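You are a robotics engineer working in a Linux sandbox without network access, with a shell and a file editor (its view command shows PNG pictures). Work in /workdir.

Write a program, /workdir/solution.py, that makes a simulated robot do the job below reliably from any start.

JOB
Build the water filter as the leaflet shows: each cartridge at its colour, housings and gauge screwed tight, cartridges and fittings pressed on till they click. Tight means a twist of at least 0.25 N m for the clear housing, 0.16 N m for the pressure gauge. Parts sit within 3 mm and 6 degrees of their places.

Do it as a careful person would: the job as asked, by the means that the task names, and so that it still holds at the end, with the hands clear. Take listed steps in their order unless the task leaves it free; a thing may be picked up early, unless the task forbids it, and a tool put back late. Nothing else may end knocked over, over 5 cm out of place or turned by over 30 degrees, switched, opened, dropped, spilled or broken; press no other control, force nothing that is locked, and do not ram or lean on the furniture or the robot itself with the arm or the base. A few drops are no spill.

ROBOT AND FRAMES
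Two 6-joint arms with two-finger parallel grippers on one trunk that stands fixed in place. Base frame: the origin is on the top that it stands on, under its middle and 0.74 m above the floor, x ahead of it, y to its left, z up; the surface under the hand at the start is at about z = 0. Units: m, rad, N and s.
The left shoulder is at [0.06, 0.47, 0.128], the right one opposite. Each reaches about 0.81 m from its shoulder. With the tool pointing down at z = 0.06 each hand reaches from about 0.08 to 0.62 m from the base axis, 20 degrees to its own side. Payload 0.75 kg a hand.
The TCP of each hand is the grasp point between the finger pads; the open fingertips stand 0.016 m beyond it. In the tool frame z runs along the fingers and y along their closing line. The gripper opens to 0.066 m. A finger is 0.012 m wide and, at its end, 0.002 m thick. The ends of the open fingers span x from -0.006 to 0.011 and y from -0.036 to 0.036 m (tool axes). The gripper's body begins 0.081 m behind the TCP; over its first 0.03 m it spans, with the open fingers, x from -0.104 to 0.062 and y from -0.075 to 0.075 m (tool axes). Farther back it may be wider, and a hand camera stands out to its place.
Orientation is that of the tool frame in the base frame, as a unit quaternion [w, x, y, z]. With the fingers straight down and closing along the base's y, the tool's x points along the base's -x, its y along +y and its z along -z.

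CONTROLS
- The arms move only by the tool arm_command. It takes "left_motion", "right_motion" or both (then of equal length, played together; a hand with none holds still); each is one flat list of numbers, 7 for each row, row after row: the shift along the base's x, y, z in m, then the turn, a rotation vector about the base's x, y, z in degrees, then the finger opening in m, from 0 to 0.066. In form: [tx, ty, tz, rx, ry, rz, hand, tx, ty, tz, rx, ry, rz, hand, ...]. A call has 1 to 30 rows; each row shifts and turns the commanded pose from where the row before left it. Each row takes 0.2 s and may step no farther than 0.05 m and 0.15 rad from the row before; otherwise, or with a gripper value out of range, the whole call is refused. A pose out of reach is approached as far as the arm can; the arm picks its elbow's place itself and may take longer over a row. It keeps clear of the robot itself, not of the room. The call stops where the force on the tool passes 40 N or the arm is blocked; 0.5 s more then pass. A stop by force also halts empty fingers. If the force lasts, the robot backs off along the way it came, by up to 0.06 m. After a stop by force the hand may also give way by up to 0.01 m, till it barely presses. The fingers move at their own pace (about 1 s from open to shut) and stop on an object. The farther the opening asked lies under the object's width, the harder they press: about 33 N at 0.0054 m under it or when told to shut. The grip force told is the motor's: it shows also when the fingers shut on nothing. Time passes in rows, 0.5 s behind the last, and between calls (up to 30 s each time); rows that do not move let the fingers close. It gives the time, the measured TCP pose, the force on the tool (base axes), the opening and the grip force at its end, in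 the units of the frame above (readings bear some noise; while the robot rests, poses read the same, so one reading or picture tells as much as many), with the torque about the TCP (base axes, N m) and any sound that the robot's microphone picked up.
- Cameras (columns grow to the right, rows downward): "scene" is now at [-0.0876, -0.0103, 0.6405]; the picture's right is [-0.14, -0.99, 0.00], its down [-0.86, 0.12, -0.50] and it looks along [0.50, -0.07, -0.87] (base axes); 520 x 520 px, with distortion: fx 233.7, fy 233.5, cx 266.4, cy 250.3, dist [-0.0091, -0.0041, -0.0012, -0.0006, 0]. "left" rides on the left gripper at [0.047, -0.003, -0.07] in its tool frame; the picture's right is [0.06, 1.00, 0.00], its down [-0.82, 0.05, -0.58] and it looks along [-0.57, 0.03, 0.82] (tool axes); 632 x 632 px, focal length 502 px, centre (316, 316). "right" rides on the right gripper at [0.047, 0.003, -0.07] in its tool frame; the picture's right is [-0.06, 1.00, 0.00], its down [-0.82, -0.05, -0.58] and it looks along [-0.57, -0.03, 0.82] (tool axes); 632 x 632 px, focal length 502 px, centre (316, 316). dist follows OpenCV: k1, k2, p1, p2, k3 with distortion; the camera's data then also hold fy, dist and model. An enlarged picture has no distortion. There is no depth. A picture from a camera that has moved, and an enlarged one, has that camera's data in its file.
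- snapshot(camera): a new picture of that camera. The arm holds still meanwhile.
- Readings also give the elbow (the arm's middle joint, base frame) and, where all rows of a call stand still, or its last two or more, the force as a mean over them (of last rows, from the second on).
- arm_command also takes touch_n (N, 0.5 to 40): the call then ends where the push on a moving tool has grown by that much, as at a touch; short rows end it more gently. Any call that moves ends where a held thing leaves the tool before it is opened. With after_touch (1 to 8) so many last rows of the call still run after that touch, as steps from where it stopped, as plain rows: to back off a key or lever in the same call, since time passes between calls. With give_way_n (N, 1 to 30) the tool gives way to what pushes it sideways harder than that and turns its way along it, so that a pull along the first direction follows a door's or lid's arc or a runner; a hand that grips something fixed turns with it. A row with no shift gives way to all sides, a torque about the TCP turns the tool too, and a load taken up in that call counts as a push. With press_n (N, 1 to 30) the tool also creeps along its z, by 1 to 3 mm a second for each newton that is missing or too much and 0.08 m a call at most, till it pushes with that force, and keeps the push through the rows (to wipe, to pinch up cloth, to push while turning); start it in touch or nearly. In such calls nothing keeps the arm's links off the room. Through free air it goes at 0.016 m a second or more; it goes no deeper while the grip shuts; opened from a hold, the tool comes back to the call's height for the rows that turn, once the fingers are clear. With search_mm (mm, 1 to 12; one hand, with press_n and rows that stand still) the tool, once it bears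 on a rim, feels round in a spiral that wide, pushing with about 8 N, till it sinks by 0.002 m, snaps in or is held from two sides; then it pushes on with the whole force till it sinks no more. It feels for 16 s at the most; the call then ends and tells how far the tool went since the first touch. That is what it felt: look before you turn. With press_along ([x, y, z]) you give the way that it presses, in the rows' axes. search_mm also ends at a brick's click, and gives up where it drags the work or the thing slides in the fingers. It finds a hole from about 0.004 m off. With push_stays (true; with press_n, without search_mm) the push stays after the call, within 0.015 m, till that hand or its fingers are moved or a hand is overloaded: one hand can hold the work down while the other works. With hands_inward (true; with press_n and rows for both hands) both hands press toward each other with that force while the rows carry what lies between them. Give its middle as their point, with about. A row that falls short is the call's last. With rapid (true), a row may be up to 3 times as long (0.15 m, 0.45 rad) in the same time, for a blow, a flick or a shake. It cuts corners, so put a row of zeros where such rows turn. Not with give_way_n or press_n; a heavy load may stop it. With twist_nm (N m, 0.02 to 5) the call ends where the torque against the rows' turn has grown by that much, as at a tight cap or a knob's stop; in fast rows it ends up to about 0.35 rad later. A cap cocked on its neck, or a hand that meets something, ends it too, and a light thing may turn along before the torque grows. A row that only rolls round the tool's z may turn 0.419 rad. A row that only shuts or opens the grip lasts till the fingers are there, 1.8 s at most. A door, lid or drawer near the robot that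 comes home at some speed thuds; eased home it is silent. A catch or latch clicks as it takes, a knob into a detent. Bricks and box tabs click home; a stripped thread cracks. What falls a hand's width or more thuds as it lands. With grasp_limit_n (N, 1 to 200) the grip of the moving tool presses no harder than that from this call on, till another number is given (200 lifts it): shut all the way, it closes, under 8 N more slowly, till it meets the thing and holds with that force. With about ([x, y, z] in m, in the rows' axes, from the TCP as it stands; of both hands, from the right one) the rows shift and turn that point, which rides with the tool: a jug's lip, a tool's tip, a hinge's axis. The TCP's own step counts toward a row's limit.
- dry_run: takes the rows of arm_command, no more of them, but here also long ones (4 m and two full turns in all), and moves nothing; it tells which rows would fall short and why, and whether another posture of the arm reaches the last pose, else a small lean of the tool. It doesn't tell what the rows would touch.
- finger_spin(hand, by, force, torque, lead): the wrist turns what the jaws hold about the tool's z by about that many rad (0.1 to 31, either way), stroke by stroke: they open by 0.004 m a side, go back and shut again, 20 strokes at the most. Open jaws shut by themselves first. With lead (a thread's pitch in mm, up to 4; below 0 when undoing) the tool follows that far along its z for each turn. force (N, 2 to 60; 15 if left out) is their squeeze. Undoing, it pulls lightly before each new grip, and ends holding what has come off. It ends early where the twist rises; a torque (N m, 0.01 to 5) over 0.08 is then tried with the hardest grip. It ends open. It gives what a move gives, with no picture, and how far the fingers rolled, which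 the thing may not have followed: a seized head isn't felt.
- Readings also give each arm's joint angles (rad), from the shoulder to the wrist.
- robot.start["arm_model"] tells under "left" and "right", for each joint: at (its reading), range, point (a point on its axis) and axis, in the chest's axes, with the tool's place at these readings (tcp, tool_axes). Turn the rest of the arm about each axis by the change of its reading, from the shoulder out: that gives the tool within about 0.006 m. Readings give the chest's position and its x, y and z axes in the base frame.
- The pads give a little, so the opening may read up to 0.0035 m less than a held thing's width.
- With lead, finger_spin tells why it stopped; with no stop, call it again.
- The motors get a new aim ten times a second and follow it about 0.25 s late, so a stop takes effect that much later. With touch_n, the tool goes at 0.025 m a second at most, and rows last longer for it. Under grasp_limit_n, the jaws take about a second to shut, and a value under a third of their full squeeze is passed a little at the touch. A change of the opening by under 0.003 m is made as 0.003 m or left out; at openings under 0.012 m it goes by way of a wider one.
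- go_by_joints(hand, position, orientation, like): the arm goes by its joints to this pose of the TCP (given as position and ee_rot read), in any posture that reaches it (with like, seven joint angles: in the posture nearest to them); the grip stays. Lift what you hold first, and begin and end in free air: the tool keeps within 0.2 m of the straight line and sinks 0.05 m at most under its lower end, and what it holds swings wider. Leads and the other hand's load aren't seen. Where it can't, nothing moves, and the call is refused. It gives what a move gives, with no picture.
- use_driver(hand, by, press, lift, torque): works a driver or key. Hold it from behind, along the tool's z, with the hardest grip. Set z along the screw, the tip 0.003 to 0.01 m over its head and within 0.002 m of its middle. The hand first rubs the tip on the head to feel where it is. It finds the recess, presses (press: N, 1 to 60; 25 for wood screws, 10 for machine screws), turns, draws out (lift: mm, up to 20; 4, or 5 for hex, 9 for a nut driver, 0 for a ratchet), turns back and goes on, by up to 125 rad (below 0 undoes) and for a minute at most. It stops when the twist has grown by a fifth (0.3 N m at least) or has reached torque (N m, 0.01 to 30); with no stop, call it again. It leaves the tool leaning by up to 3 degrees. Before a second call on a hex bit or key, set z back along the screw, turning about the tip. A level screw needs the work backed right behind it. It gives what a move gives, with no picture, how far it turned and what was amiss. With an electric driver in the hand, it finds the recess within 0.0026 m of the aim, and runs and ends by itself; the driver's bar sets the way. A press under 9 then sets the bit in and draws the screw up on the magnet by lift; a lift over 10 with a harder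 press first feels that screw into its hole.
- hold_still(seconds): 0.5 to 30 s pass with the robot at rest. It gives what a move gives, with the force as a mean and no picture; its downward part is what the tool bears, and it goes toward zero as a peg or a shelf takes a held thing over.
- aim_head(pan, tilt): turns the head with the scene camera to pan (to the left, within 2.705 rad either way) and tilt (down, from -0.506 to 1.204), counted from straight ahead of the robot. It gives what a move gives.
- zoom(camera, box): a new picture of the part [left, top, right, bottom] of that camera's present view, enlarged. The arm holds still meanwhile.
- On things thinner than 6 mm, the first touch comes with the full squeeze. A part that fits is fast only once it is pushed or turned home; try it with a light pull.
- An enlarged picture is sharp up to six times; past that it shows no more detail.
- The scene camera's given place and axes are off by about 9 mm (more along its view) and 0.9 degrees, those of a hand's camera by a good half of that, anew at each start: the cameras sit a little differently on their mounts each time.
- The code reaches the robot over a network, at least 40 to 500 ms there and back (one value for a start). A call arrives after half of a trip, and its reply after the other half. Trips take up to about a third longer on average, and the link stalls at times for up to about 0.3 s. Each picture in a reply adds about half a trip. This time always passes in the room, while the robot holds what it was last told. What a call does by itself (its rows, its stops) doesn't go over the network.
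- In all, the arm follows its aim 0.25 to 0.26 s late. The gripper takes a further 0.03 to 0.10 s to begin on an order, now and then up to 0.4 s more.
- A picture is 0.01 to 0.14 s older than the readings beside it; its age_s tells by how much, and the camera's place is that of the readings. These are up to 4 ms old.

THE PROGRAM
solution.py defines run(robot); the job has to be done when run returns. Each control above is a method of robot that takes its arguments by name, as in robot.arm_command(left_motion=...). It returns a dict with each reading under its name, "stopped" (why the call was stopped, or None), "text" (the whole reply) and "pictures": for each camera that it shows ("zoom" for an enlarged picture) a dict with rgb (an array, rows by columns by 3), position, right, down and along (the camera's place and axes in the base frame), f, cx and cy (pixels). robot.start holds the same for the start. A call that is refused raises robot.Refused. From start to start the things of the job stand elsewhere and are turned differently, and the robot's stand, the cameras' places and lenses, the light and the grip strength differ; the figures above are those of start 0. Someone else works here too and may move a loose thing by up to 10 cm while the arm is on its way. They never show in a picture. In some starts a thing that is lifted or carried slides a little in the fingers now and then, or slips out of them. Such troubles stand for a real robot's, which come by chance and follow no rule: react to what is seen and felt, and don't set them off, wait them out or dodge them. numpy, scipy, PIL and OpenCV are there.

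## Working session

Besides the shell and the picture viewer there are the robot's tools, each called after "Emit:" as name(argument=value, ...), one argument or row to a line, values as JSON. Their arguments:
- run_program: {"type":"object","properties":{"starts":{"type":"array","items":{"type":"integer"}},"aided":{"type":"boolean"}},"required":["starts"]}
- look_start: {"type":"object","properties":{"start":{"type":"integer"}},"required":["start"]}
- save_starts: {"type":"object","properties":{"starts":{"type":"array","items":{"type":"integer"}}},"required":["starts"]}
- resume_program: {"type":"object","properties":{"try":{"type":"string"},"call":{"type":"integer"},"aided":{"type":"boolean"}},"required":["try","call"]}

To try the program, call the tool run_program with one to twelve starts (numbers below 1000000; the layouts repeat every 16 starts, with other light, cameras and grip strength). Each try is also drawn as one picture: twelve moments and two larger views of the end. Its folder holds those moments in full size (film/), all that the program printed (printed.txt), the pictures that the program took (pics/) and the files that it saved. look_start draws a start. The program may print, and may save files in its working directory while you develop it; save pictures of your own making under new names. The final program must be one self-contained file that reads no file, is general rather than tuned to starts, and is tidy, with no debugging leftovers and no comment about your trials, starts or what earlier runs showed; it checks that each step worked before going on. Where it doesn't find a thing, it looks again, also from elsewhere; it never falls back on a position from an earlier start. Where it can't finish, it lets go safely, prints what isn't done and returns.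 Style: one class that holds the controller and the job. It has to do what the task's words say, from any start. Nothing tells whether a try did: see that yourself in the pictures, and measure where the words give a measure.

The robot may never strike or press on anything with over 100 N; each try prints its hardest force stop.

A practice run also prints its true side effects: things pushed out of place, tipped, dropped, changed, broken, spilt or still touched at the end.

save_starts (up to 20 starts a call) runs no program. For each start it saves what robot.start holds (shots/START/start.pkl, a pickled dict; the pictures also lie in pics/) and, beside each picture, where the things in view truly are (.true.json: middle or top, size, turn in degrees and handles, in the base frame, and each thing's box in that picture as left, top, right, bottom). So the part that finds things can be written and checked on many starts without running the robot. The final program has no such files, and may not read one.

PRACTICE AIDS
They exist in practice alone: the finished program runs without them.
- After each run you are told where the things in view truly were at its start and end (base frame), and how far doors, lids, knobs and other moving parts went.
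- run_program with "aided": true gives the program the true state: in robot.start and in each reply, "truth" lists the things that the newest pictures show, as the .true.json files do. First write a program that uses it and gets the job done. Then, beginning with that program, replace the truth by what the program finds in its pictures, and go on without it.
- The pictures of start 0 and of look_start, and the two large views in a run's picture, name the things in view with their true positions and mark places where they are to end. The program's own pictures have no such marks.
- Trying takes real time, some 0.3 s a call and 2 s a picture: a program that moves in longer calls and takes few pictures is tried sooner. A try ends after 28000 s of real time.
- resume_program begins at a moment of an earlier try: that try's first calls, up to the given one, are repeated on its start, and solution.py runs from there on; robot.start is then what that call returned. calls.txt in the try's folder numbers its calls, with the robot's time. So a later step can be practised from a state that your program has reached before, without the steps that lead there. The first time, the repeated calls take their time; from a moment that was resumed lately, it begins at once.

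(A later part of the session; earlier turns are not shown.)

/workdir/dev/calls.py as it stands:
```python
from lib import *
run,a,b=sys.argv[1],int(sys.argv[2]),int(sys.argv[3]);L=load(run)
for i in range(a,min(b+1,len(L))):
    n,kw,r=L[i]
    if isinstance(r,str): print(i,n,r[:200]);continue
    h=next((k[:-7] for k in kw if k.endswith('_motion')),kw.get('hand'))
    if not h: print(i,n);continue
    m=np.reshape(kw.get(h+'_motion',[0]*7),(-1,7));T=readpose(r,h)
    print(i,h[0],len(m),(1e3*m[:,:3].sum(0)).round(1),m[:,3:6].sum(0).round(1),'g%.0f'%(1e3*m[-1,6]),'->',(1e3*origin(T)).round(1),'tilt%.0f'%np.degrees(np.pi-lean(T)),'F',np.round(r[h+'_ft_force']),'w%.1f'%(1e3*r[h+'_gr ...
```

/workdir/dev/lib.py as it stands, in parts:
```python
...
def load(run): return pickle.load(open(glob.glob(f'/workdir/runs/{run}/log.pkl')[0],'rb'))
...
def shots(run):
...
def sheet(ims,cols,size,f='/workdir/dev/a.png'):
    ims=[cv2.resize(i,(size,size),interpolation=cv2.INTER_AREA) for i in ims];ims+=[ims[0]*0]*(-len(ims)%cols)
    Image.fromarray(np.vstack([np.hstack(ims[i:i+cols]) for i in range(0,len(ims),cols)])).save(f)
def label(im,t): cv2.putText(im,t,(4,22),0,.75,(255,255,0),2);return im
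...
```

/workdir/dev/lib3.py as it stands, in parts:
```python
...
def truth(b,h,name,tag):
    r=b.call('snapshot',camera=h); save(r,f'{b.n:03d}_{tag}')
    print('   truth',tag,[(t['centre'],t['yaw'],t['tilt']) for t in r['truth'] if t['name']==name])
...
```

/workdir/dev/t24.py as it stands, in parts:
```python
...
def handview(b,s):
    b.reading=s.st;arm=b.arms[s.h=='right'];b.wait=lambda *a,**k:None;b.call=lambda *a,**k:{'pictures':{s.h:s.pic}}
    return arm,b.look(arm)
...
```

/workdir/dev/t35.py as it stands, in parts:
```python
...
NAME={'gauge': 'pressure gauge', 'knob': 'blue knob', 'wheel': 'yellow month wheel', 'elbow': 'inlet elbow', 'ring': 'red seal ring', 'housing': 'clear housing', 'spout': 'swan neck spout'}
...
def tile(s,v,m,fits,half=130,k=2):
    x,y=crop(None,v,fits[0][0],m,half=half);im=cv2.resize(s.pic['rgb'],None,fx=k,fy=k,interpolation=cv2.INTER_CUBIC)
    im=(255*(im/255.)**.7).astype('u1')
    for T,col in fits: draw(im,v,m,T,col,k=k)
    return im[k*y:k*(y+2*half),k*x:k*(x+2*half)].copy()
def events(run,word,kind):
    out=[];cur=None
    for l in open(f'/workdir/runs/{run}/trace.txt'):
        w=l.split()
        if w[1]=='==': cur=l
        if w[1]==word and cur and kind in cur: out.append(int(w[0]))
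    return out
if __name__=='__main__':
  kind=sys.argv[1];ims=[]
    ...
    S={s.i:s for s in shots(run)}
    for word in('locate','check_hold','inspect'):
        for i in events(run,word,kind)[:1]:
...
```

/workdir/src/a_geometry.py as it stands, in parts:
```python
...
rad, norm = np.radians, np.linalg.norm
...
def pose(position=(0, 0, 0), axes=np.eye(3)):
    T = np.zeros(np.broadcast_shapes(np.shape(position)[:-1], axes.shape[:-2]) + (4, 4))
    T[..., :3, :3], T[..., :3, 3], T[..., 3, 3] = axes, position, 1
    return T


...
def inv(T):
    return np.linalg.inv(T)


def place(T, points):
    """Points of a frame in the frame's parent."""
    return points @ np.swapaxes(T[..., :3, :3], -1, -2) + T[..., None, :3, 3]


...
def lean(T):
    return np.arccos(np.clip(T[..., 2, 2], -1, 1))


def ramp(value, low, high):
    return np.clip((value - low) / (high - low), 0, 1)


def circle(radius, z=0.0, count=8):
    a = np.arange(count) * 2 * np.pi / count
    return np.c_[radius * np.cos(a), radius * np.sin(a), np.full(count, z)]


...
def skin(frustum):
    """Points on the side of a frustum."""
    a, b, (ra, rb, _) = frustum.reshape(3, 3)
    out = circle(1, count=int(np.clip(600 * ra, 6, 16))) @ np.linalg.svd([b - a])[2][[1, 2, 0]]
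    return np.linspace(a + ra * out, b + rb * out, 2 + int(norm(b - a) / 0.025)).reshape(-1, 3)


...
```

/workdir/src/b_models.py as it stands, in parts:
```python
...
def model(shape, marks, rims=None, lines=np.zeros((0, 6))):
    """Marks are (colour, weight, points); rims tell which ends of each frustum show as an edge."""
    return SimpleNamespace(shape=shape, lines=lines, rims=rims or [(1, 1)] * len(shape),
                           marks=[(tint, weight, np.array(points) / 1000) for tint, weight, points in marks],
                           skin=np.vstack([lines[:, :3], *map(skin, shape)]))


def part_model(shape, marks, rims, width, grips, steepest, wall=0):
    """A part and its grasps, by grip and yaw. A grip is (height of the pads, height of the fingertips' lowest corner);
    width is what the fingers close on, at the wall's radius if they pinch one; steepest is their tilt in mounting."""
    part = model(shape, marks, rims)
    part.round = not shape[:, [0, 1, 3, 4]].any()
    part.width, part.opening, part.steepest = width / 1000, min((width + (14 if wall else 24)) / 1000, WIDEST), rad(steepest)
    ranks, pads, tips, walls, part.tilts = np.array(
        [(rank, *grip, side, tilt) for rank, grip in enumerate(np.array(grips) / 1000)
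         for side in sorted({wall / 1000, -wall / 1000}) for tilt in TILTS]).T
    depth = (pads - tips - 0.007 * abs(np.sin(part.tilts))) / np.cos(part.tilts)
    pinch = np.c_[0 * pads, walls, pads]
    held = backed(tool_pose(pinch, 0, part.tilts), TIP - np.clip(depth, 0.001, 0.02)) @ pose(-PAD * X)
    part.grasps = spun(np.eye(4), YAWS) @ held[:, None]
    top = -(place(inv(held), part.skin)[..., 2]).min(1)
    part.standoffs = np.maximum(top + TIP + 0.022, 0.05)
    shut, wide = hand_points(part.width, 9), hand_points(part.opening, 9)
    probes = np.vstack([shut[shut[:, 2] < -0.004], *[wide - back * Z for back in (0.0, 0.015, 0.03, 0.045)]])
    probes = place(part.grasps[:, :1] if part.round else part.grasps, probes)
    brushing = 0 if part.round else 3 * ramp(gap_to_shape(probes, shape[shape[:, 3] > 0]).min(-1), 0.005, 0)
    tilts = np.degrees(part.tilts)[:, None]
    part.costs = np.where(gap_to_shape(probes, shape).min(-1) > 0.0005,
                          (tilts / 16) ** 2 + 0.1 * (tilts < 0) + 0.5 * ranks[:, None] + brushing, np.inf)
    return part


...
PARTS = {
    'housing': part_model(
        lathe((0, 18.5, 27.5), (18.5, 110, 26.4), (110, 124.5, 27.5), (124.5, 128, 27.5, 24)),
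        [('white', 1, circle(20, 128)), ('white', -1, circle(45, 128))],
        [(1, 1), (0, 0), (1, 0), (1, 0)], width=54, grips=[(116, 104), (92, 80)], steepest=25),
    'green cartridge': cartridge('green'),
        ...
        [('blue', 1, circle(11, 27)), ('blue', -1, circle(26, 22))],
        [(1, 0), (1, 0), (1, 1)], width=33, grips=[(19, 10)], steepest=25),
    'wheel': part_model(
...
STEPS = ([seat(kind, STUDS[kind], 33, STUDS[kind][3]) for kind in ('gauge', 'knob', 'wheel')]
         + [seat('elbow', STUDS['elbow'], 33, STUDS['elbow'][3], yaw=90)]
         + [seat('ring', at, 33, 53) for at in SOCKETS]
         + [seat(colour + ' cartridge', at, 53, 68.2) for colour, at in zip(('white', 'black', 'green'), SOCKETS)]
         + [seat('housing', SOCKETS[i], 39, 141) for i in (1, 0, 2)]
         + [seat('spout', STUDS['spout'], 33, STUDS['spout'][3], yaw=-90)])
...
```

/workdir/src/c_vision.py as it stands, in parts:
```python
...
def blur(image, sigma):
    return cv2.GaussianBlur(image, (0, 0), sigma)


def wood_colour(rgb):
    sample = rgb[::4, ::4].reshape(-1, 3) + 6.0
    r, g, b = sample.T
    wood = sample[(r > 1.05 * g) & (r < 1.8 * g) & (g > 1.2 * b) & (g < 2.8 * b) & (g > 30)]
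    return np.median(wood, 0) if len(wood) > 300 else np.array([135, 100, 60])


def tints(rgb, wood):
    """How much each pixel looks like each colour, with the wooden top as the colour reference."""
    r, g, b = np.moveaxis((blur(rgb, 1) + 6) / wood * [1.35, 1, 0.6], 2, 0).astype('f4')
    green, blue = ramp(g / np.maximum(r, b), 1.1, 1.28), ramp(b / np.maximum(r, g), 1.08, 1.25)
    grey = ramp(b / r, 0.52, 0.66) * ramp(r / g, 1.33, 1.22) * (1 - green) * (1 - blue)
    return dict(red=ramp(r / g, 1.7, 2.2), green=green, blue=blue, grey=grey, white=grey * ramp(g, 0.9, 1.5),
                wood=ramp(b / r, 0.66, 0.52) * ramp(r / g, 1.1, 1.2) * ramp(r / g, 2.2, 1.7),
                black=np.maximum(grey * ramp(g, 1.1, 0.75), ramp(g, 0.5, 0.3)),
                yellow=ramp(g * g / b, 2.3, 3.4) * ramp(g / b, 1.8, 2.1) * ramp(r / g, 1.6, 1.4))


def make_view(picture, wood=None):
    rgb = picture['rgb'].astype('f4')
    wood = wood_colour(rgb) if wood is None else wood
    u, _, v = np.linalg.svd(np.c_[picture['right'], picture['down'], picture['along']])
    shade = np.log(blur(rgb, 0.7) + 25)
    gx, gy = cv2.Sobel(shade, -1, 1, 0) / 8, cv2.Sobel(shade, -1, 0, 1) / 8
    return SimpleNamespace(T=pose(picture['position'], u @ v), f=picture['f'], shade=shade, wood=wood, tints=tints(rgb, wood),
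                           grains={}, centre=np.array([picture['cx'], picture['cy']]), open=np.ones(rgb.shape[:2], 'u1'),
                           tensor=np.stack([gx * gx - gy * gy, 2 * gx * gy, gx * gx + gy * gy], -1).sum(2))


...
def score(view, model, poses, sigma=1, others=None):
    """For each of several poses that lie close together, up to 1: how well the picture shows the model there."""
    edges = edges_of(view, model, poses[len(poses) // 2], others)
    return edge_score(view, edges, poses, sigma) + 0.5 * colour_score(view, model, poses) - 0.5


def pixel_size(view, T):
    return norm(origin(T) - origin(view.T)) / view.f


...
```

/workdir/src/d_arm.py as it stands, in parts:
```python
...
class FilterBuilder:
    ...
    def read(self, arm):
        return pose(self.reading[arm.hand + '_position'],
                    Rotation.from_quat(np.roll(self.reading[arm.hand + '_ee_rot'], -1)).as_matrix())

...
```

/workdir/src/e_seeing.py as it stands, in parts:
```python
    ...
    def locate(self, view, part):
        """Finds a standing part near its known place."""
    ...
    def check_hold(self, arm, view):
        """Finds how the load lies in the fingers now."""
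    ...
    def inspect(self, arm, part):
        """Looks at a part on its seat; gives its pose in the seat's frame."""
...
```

View /workdir/dev/a.png

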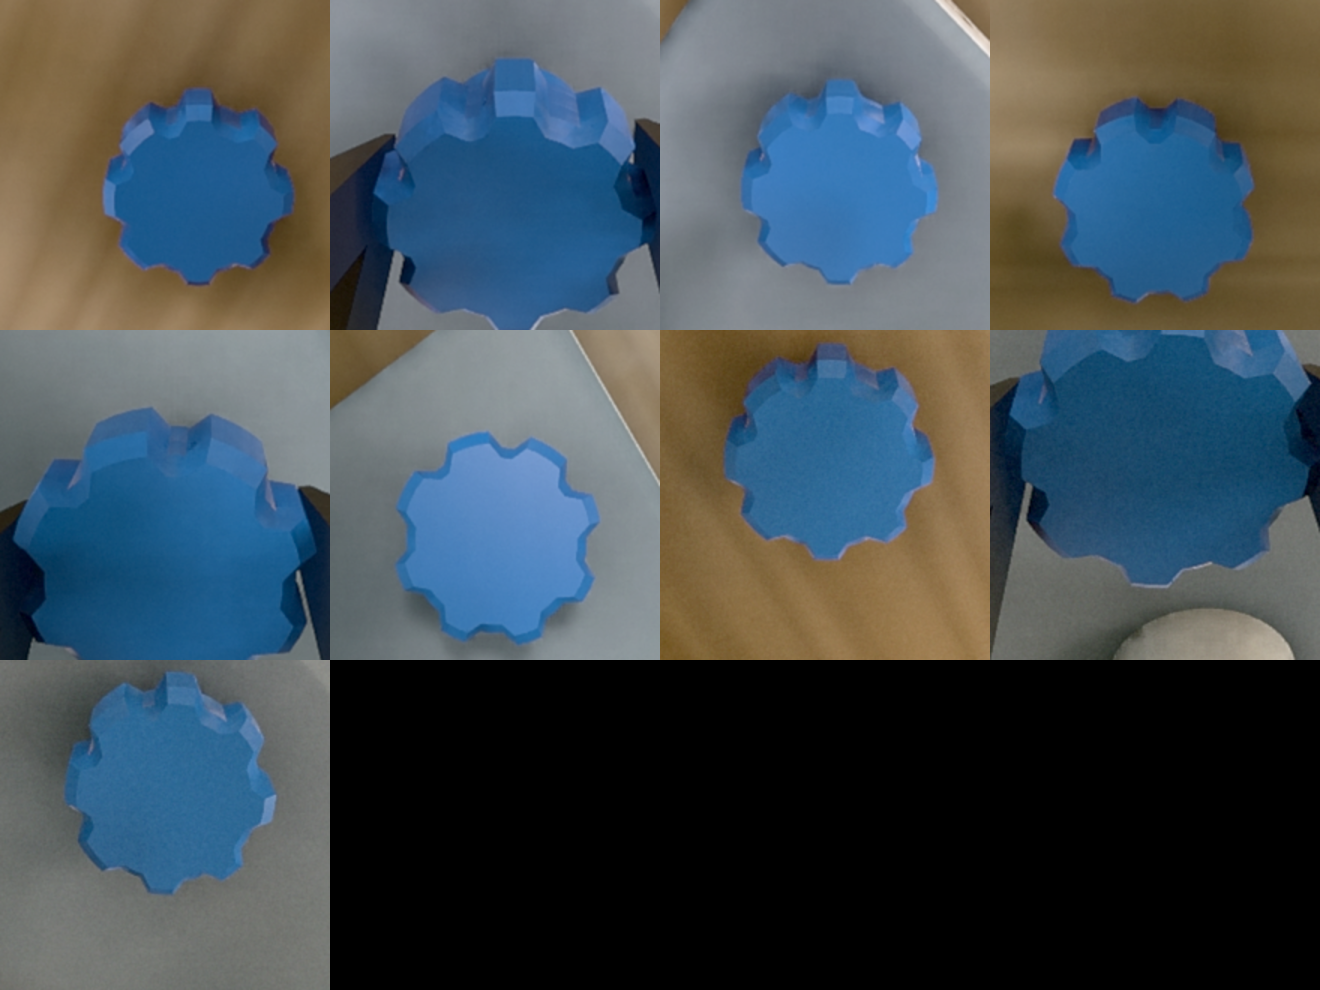

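```bash
cd /workdir; grep -l "left the tool" runs/*/trace.txt | while read f; do r=$(basename $(dirname $f)); grep "left the tool" $f | grep -v SETBACK | while read n rest; do echo "$r $(awk -v n=$n '$2=="==" && $1<=n {k=$3} END{print k}' $f) ${rest:0:40}"; (cd dev; python calls.py $r $((n-1)) $n | cut -c1-130); done; done 2>&1 | head -60
```

```text
018_start4 ring arm_ row 4 (left hand): the held thing l
340 l 4 [-0.3 -2.  27.5] [-0.9 -0.3  0.2] g47 -> [390.1  36.9  59.6] tilt5 F [ 1. -0. -1.] w47.0  
341 l 4 [ 0.4  1.7 55.8] [-0.1 -1.2  0.7] g20 -> [389.2  37.3 109.3] tilt5 F [ 0. -0. -2.] w20.0  stopped in row 4 (left hand): th
018_start7 ring arm_ row 4 (left hand): the held thing l
218 l 3 [-0.6  3.  24.5] [-0.4  0.8  1.1] g47 -> [385.2  79.2  63.8] tilt1 F [-2. -2. -2.] w46.7  
219 l 4 [-1.1  2.  55.6] [-0.5 -0.4 -0.3] g20 -> [392.4  83.8 122.7] tilt1 F [ 0.  0. -2.] w19.8  stopped in row 4 (left hand): th
027_start0 ring arm_ row 4 (right hand): the held thing 
170 r 6 [ 1.9  0.6 22.3] [ 0.9 -0.2 -0.3] g47 -> [ 387.3 -126.6   63.9] tilt4 F [ 0.  1. -2.] w47.0  
171 r 4 [-3.9  1.1 50.9] [ 0.4 -0.2 -0.8] g20 -> [ 386.  -126.   110.8] tilt4 F [ 1.  1. -2.] w19.8  stopped in row 4 (right hand)
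027_start3 ring arm_ row 4 (left hand): the held thing l
104 l 6 [ 0.3 -0.9 23.6] [-0.6 -0.5 -0.1] g47 -> [335.6  85.6  60.7] tilt3 F [ 0. -0. -2.] w47.2  
105 l 4 [-0.7 -0.8 55.8] [-1.2 -0.4  0.4] g20 -> [337.   84.4 115.3] tilt2 F [-0.  0. -3.] w20.2  stopped in row 4 (left hand): th
027_start3 ring arm_ row 4 (right hand): the held thing 
149 r 7 [ 1.  -1.2 25.9] [ 0.4 -0.2 -0.4] g47 -> [331.8  -3.4  60.7] tilt2 F [-0.  0. -1.] w46.4  
150 r 5 [-0.  -1.3 58.6] [ 0.7 -0.4 -0.3] g20 -> [333.4  -3.5 110.7] tilt2 F [ 0.  2. -2.] w20.5  stopped in row 4 (right hand): t
028_start1 ring arm_ row 5 (left hand): the held thing l
110 l 6 [ 0.  -0.1 24.4] [-0.1 -0.3  0.4] g47 -> [335.   83.   58.7] tilt1 F [ 0. -1. -3.] w47.0  
111 l 5 [-0.4  1.  59.3] [-0.6 -0.6  0.1] g20 -> [335.7  81.  119. ] tilt1 F [ 0.  0. -1.] w20.0  stopped in row 5 (left hand): th
028_start1 ring arm_ row 4 (right hand): the held thing 
208 r 6 [ 2.   0.7 22. ] [ 0.7  0.  -0. ] g47 -> [330.1 -84.1  65.5] tilt5 F [-0. -0. -3.] w46.6  
209 r 4 [-1.3  1.2 53.6] [ 1.  -0.3  0.9] g20 -> [330.8 -81.4 117.7] tilt5 F [-1.  0. -1.] w20.7  stopped in row 4 (right hand): t
028_start2 ring arm_ row 5 (right hand): the held thing 
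216 r 7 [ 0.5  1.1 24.9] [ 0.3  0.1 -0.4] g47 -> [330.8 -81.1  62.8] tilt2 F [-0. -0. -3.] w46.6  
217 r 5 [-0.1  1.  57.9] [ 0.9 -0.4  0.4] g20 -> [333.1 -78.3 118.7] tilt3 F [ 0.  0. -2.] w20.5  stopped in row 5 (right hand): t
028_start3 ring arm_ row 5 (right hand): the held thing 
185 r 6 [-1.1 -0.2 23.3] [ 0.7 -0.1  0.4] g47 -> [337.9 -85.4  61. ] tilt2 F [-0.  0. -3.] w47.2  
186 r 5 [ 0.5 -2.9 56.5] [ 0.4 -0.7 -0.2] g20 -> [338.7 -86.  117.7] tilt1 F [ 0. -0. -2.] w20.2  stopped in row 5 (right hand): t
029_start1 ring arm_ row 4 (left hand): the held thing l
82 l 4 [-1.1  1.6 46.9] [1.  0.9 0.5] g0 -> [449.7  60.4  95.1] tilt1 F [-6.  6. -1.] w5.6  
83 l 12 [-134.2    4.3   20.1] [-4.5 -1.3 53.4] g0 -> [406.6  53.9  98.6] tilt1 F [-1.  1. -2.] w0.0  stopped in row 4 (left hand)
032_start13 wheel arm_ row 1 (left hand): the held thing l
173 l 4 [ 1.6 -2.  -2.5] [-1.1 -1.2 -0.2] g54 -> [237.1 343.5  28.1] tilt8 F [ 0. -1.  1.] w54.2  
174 l 1 [0. 0. 0.] [0 0 0] g0 -> [237.7 343.7  29. ] tilt8 F [1. 0. 3.] w0.0  stopped in row 1 (left hand): the held thing left th
032_start13 wheel arm_ row 1 (left hand): the held thing l
186 l 3 [ 1.2 -0.5 -1.7] [-0.4 -0.8 -0.2] g54 -> [247.1 363.2  27.4] tilt7 F [ 1. -0.  1.] w54.2  
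187 l 1 [0. 0. 0.] [0 0 0] g0 -> [247.6 361.6  28.9] tilt8 F [-2.  1.  4.] w0.0  stopped in row 1 (left hand): the held thing left
032_start6 knob arm_ heard: thud|row 10 (right hand): th
128 r 5 [-1.   0.5 61. ] [0.1 0.  0.2] g0 -> [ 216.6 -463.8  104.2] tilt1 F [ 0. -1. -2.] w32.4  
129 r 13 [ 12.4 314.   -7.2] [-0.5  1.5 57.8] g0 -> [ 238.6 -187.5  102.9] tilt1 F [-2. -2. -0.] w0.0  stopped in row 10 (right ha
032_start9 knob arm_ row 5 (right hand): the held thing 
108 r 7 [ 0.6  2.1 26.2] [ 1.2 -0.5  0.1] g0 -> [220.  -49.1  40.1] tilt2 F [-1.  1. -3.] w32.5  
109 r 5 [-1.6 -1.4 60.6] [0.  0.1 0.2] g0 -> [220.4 -48.   99.7] tilt2 F [ 0.  0. -2.] w0.0  stopped in row 5 (right hand): the he
034_start9  arm_ row 2 (right hand): the held thing 
```

```bash
cd /workdir/dev; cat > t48.py <<'EOF'
from lib import *
rows=[]
for run in sorted(glob.glob('/workdir/runs/03[12]*'))+sorted(glob.glob('/workdir/runs/033*')):
    run=run.split('/')[-1];best={}
    wood={}
    for s in shots(run):
        rgb=s.pic['rgb'].astype('f4');w=wood.setdefault(s.h,wood_colour(rgb))
        r,g,b=np.moveaxis((blur(rgb,1)+6)/w*[1.35,1,.6],2,0);ratio=b/np.maximum(r,g)
        K=[t for t in s.truth or [] if 'knob' in t['name']]
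        m=np.ones(ratio.shape,'u1')
        if K:
            x0,y0,x1,y1=np.array(K[0]['box'],int);m[max(y0-25,0):y1+25,max(x0-25,0):x1+25]=0
            sub=ratio[max(y0,0):y1,max(x0,0):x1]
            if sub.size>900 and np.percentile(sub,70)>1.15: best.setdefault('k'+s.h[0],[]).append(np.percentile(sub,70))
        o=cv2.erode((ratio*m).astype('f4'),np.ones((9,9),'u1')).max()
        best.setdefault('o'+s.h[0],[]).append(o)
    print(run,{k:(np.percentile(v,[5,50]) if k[0]=='k' else np.percentile(v,[50,90,100])).round(2).tolist() for k,v in sorted(best.items())})
EOF
python t48.py
```

```text
Traceback (most recent call last):
  File "/workdir/dev/t48.py", line 12, in <module>
    x0,y0,x1,y1=np.array(K[0]['box'],int);m[max(y0-25,0):y1+25,max(x0-25,0):x1+25]=0
                         ~~~~^^^^^^^
KeyError: 'box'
```

```bash
cd /workdir/dev; python - <<'EOF'
from lib import *
s=shots('032_start9')[30];print(s.truth[0])
EOF
sed -i "s/K=\[t for t in s.truth or \[\] if 'knob' in t\['name'\]\]/K=[t for t in s.truth or [] if 'knob' in t['name']]/; s/x0,y0,x1,y1=np.array(K\[0\]\['box'\],int)/c=project(SimpleNamespace(T=pose(s.pic['position'],np.c_[s.pic['right'],s.pic['down'],s.pic['along']]),f=s.pic['f'],centre=np.array([s.pic['cx'],s.pic['cy']])),np.array(K[0]['centre']))[0];h=s.pic['f']*.035\/norm(np.array(K[0]['centre'])-s.pic['position'])+20;x0,y0,x1,y1=np.r_[c-h,c+h].clip(-30,2000).astype(int)/; s/np.percentile(sub,70)/np.percentile(sub,95)/g" t48.py; python t48.py
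```

```text
{'name': 'red seal ring', 'centre': [0.486, 0.029, 0.015], 'size': [0.057, 0.057, 0.006], 'yaw': -89.0, 'tilt': 0, 'foot_top_z': [0.012, 0.018]}
031_start0 {'kl': [1.45, 1.73], 'kr': [1.38, 1.59], 'ks': [1.57, 1.58], 'ol': [1.24, 1.38, 1.63], 'or': [0.97, 1.07, 1.32], 'os': [1.0, 1.01, 1.02]}
031_start3 {'kl': [1.41, 1.5], 'kr': [1.38, 1.57], 'ks': [1.49, 1.53], 'ol': [1.13, 1.34, 1.44], 'or': [0.98, 1.27, 1.4], 'os': [1.15, 1.16, 1.17]}
031_start5 {'kr': [1.49, 1.52], 'ks': [1.34, 1.34], 'ol': [0.94, 1.55, 1.57], 'or': [0.93, 1.17, 1.34], 'os': [1.16, 1.17, 1.18]}
032_start0 {'kl': [1.43, 1.67], 'kr': [1.4, 1.57], 'ks': [1.57, 1.57], 'ol': [1.03, 1.58, 1.69], 'or': [0.96, 1.15, 1.34], 'os': [0.99, 1.0, 1.01]}
032_start13 {'kl': [1.23, 1.26], 'kr': [1.61, 1.65], 'ks': [1.63, 1.64], 'ol': [1.31, 1.69, 1.72], 'or': [0.96, 1.21, 1.38], 'os': [1.06, 1.09, 1.11]}
032_start3 {'kl': [1.41, 1.49], 'kr': [1.4, 1.57], 'ks': [1.49, 1.51], 'ol': [0.92, 1.41, 1.56], 'or': [0.95, 1.34, 1.44], 'os': [1.14, 1.15, 1.18]}
032_start5 {'ks': [1.51, 1.51], 'ol': [0.82, 1.14, 1.37], 'or': [0.93, 1.26, 1.28], 'os': [1.16, 1.17, 1.17]}
032_start6 {'kl': [1.8, 1.8], 'kr': [1.53, 1.66], 'ks': [1.56, 1.56], 'ol': [1.02, 1.66, 1.69], 'or': [1.0, 1.12, 1.31], 'os': [1.16, 1.17, 1.2]}
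032_start9 {'kl': [1.24, 1.68], 'kr': [1.44, 1.6], 'ks': [1.63, 1.66], 'ol': [1.11, 1.74, 1.87], 'or': [1.02, 1.13, 1.68], 'os': [1.11, 1.12, 1.12]}
033_start0 {'kl': [1.45, 1.45], 'kr': [1.28, 1.5], 'ks': [1.57, 1.57], 'ol': [0.97, 1.36, 1.4], 'or': [0.95, 0.97, 1.01], 'os': [1.0, 1.01, 1.01]}
033_start13 {'kl': [1.53, 1.7], 'kr': [1.33, 1.64], 'ol': [1.03, 1.55, 1.65], 'or': [0.98, 1.04, 1.26], 'os': [1.05, 1.08, 1.08]}
033_start22 {'kl': [1.17, 1.27], 'kr': [1.46, 1.46], 'ks': [1.55, 1.55], 'ol': [1.07, 1.28, 1.63], 'or': [0.91, 0.96, 1.19], 'os': [0.98, 0.98, 0.98]}
033_start27 {'kl': [1.35, 1.42], 'kr': [1.29, 1.4], 'ks': [1.66, 1.66], 'ol': [1.22, 1.6, 1.69], 'or': [0.94, 1.02, 1.21], 'os': [1.27, 1.29, 1.31]}
033_start5 {'kr': [1.25, 1.53], 'ks': [1.51, 1.51], 'ol': [1.22, 1.53, 1.63], 'or': [0.91, 1.14, 1.29], 'os': [1.16, 1.17, 1.17]}
033_start9 {'kl': [1.58, 1.7], 'kr': [1.25, 1.65], 'ks': [1.64, 1.68], 'ol': [1.15, 1.59, 1.81], 'or': [1.03, 1.23, 1.54], 'os': [1.1, 1.11, 1.11]}
```

```bash
cd /workdir/dev; cat > t49.py <<'EOF'
from lib import *
ims=[]
for run in ('032_start0','032_start13','032_start9','032_start3'):
    wood={};c=[]
    for s in shots(run):
        if s.h=='scene': continue
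        rgb=s.pic['rgb'].astype('f4');w=wood.setdefault(s.h,wood_colour(rgb))
        r,g,b=np.moveaxis((blur(rgb,1)+6)/w*[1.35,1,.6],2,0);ratio=b/np.maximum(r,g)
        c.append(((ratio>1.25).sum(),s,ratio))
    c.sort(key=lambda x:-x[0])
    for n,s,ratio in (c[0],c[5],c[12]):
        im=s.pic['rgb'].copy();m=(ratio>1.25).astype('u1');im[cv2.morphologyEx(m,cv2.MORPH_GRADIENT,np.ones((3,3)))>0]=(255,0,255);ims.append(im)
sheet(ims,4,320)
EOF
python t49.py
```

```text
(no output)
```

View /workdir/dev/a.png

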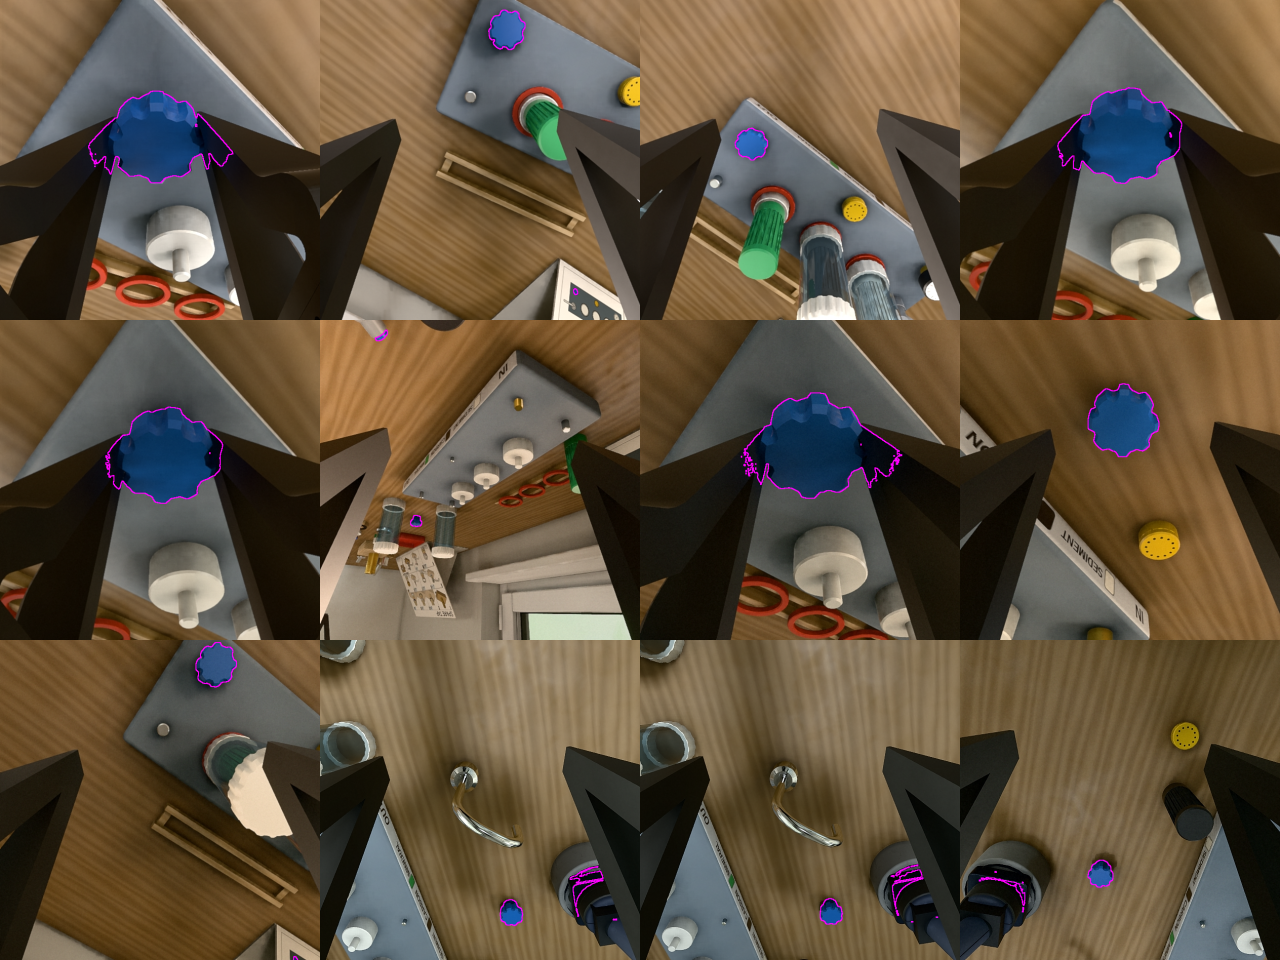

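```bash
cd /workdir; python - <<'EOF'
import re
p='src/c_vision.py';s=open(p).read()
s=s.replace("""    return dict(red=ramp(r / g, 1.7, 2.2), green=green, blue=blue, grey=grey, white=grey * ramp(g, 0.9, 1.5),
""","""    return dict(red=ramp(r / g, 1.7, 2.2), green=green, blue=blue * ramp(b, 0.2, 0.35), grey=grey, white=grey * ramp(g, 0.9, 1.5),
""")
s=s.replace('''def make_view(picture, wood=None):
    rgb = picture['rgb'].astype('f4')
    wood = wood_colour(rgb) if wood is None else wood
''','''def fill_flutes(rgb, blue):
    """Paints over the knob's flutes, which leaves it the outline of a plain cylinder."""
    mask = cv2.morphologyEx((blue > 0.95).astype('u1'), cv2.MORPH_OPEN, np.ones((5, 5), 'u1'))
    for contour in cv2.findContours(mask, cv2.RETR_EXTERNAL, cv2.CHAIN_APPROX_SIMPLE)[0]:
        cv2.fillConvexPoly(rgb, cv2.convexHull(contour), cv2.mean(rgb, mask))


def make_view(picture, wood=None):
    rgb = picture['rgb'].astype('f4')
    wood = wood_colour(rgb) if wood is None else wood
    colours = tints(rgb, wood)
    fill_flutes(rgb, colours['blue'])
''').replace("wood=wood, tints=tints(rgb, wood),","wood=wood, tints=colours,")
open(p,'w').write(s)
EOF
cd dev; cat > ev.py <<'EOF'
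from t35 import *
def restore(state,old=False,mounts=None):
    b=FilterBuilder.__new__(FilterBuilder);d=pickle.loads(state)
    d['parts']=[SimpleNamespace(**dict(p,model=PARTS[p['kind']],seat=None if p['seat'] is None else STEPS[p['seat']])) for p in d['parts']]
    b.__dict__.update(d)
    for a in b.arms: a.load=None if a.load is None else b.parts[a.load]
    return b
def replay(run,kinds=None,names=('locate','check_hold','inspect'),only=None):
    S={s.i:s for s in shots(run)}
    for name,i,pi,state in pickle.load(open(f'/workdir/runs/{run}/events.pkl','rb')):
        if name not in names or i not in S or (only and i not in only): continue
        b=restore(state);s=S[i];arm=b.arms[s.h=='right'];part=arm.load if pi is None else b.parts[pi]
        if kinds and (part is None or part.kind not in kinds): continue
        if run[:3]=='032':
            m=(inv(s.read)@make_view(s.pic).T)[:3,:3];arm.errors[1]=np.r_[m.T@arm.errors[1,:3],m.T@arm.errors[1,3:]]
        arm,v=handview(b,s)
        yield name,s,b,arm,v,part
def apply(name,b,arm,v,part):
    try: {'locate':lambda:b.locate(v,part),'check_hold':lambda:b.check_hold(arm,v),'inspect':lambda:b.inspect(arm,part)}[name]();return True
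    except Setback: return False
def trueerr(b,s,part):
    B=pose([min((.265,.315,.365),key=lambda x:abs(x-b.B0[0,3])),min((0,-.05),key=lambda y:abs(y-b.B0[1,3])),0]);T=B@inv(b.B0)@part.T
    c=place(T,np.array([{'elbow':.0075,'spout':.0255}.get(part.kind,0),0,part.model.skin[:,2].max()/2]))[0]
    L=[t for t in s.truth or [] if t['name']==NAME.get(part.kind,part.kind)]
    if not L: return '-'
    t=min(L,key=lambda t:norm(c-t['centre']));return f"{(1e3*(c-t['centre'])).round(1)} L{np.degrees(lean(T)):.0f}/{t.get('tilt')}"
if __name__=='__main__':
    ims=[]
    for run in sys.argv[2:]:
        for name,s,b,arm,v,part in replay(run,sys.argv[1].split(',')):
            ok=apply(name,b,arm,v,part);q=score(v,part.model,part.T[None],max(.0002/pixel_size(v,part.T),1))[0]
            print(run[4:],s.i,name[:5],ok or 'FAIL',trueerr(b,s,part),'q%.2f'%q)
            s.pic['rgb']=(np.exp(v.shade)-25).clip(0,255).astype('u1')
            ims.append(label(tile(s,v,part.model,[(part.T,(255,0,255))]),f'{s.i} {q:.2f}'))
    sheet(ims[::max(len(ims)//12,1)][:12],4,330)
EOF
python ev.py knob 032_start0 032_start3 032_start6 032_start9 032_start13
```

```text
start0 108 locat True [ 4.7  0.3 -1. ] L0/0 q0.60
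start0 118 check True [ 0.8  2.1 -0.7] L19/0 q0.59
start0 127 check True [ 1.1  1.2 -1.7] L2/1 q0.55
start0 135 inspe True [0.2 0.1 0.2] L0/0 q0.40
start6 122 locat True [-1.2 -0.4 -0.3] L0/0 q0.59
start6 139 locat True [-0.6 -0.2 -0.3] L0/0 q0.62
start6 150 check True [ 0.5 -0.1  0.5] L11/0 q0.56
start6 156 check True [-0.  -0.1  0.7] L2/14 q0.54
start6 160 check True [ 0.3 -0.4 -0. ] L0/13 q0.49
start6 166 check True [ 0.3 -0.   0.4] L0/12 q0.54
start6 170 check True [ 0.7 -0.5  0.7] L0/12 q0.52
start6 179 check True [ 0.1 -0.9  1.2] L1/1 q0.57
start6 186 inspe True [0.3 0.2 0.5] L0/0 q0.41
start9 102 locat True [ 0.1 -1.6 -0.2] L0/0 q0.60
start9 118 locat True [-0.1 -1.7  0.1] L0/0 q0.58
start9 130 check True [ 0.2 -0.6 -0.3] L14/1 q0.60
start9 133 check True [-0.5 -0.7 -0.2] L1/1 q0.56
start9 143 check True [ 0.1 -1.2 -0.1] L13/0 q0.60
start9 150 inspe True [-0.1 -0.3  1.5] L0/0 q0.33
start13 105 locat True [ 0.3 -0.2 -0.7] L0/0 q0.59
start13 115 check True [ 1.8  1.  -1.8] L2/0 q0.58
start13 123 check True [ 1.3  0.3 -1.6] L2/2 q0.58
start13 127 check True [ 1.1  0.9 -1.3] L1/2 q0.59
start13 134 check True [ 0.9  0.2 -1.7] L1/2 q0.58
start13 138 check True [ 1.6  0.6 -1.6] L1/2 q0.57
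start13 144 check True [ 0.8  0.2 -1.2] L0/1 q0.57
start13 151 inspe True [0.7 0.4 0. ] L0/0 q0.52
```

View /workdir/dev/a.png

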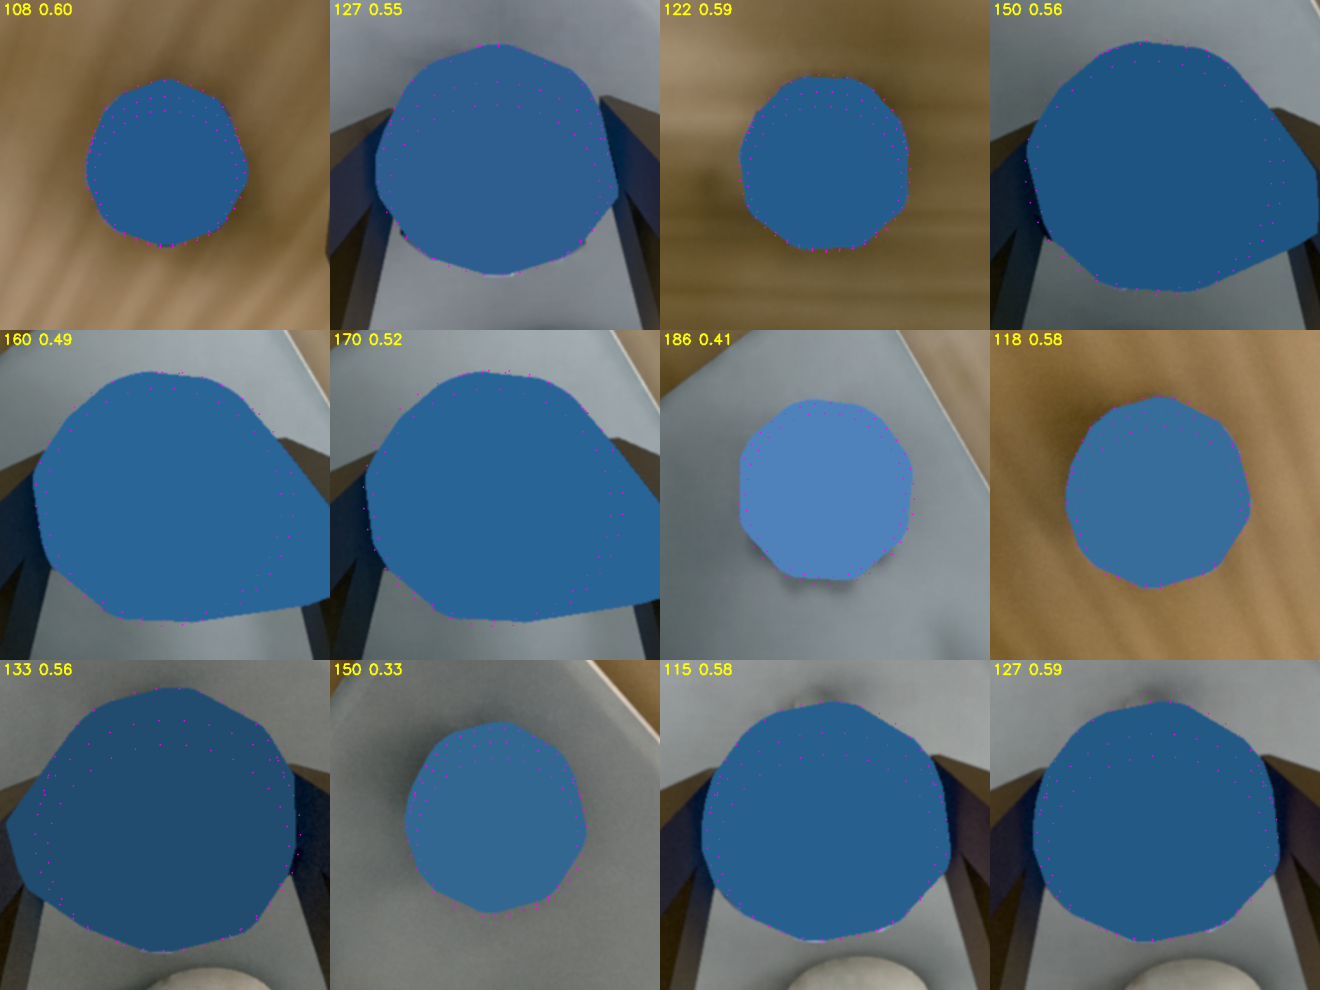

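```bash
cd /workdir; python - <<'EOF'
p='src/c_vision.py';s=open(p).read()
s=s.replace("blue=blue * ramp(b, 0.2, 0.35)","blue=blue * ramp(b, 0.3, 0.55)")
open(p,'w').write(s)
p='src/b_models.py';s=open(p).read()
s=s.replace("def part_model(shape, marks, rims, width, grips, steepest, wall=0):","def part_model(shape, marks, rims, width, grips, steepest, wall=0, **edges):").replace("part = model(shape, marks, rims)\n","part = model(shape, marks, rims, **edges)\n")
s=s.replace("""        [(1, 0), (1, 0), (1, 1)], width=33, grips=[(19, 10)], steepest=25),""","""        [(1, 0), (1, 0), (0, 0)], width=33, grips=[(19, 10)], steepest=25,
        lines=np.c_[circle(0.0166, 0.0248, 36), np.cross(Z, circle(1, count=36))]),""")
open(p,'w').write(s)
EOF
cd dev; python ev.py knob 032_start0 032_start3 032_start6 032_start9 032_start13
```

```text
start0 108 locat True [ 4.6  0.2 -1.2] L0/0 q0.87
start0 118 check True [ 1.2  1.5 -2.1] L0/0 q0.85
start0 127 check True [ 0.9  1.2 -1.3] L2/1 q0.82
start0 135 inspe True [ 0.5  0.3 -0.4] L0/0 q0.55
start6 122 locat True [-1.2 -0.4 -0.3] L0/0 q0.90
start6 139 locat True [-0.4 -0.2 -0.9] L0/0 q0.87
start6 150 check True [ 0.7  0.1 -1. ] L0/0 q0.87
start6 156 check True [-0.4  0.6 -0. ] L1/14 q0.90
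start6 160 check True [ 0.4 -0.3 -1.2] L1/13 q0.83
start6 166 check True [0.2 0.2 0.2] L1/12 q0.86
start6 170 check True [ 0.7 -0.4  0.3] L0/12 q0.84
start6 179 check True [ 0.1 -0.8  0.2] L2/1 q0.86
start6 186 inspe True [ 0.2 -0.1  1.3] L0/0 q0.69
start9 102 locat True [ 0.1 -1.6 -0.1] L0/0 q0.90
start9 118 locat True [-0.2 -1.8  0.2] L0/0 q0.91
start9 130 check True [-0.2 -0.4 -1.1] L1/1 q0.87
start9 133 check True [-0.3 -0.5 -0.6] L0/1 q0.86
start9 143 check True [-0.  -1.  -0.7] L0/0 q0.86
start9 150 inspe True [-0.1 -0.3  1.4] L0/0 q0.47
start13 105 locat True [ 0.1 -0.3 -0.3] L0/0 q0.90
start13 115 check True [ 1.8  0.9 -2.1] L0/0 q0.88
start13 123 check True [ 2.   0.3 -2.3] L0/2 q0.86
start13 127 check True [ 1.4  0.9 -1.6] L0/2 q0.89
start13 134 check True [ 1.3  0.3 -2.2] L1/2 q0.88
start13 138 check True [ 1.9  0.7 -2. ] L0/2 q0.89
start13 144 check True [ 1.1  0.3 -1.7] L1/1 q0.88
start13 151 inspe True [ 1.   0.6 -1.2] L0/0 q0.82
```

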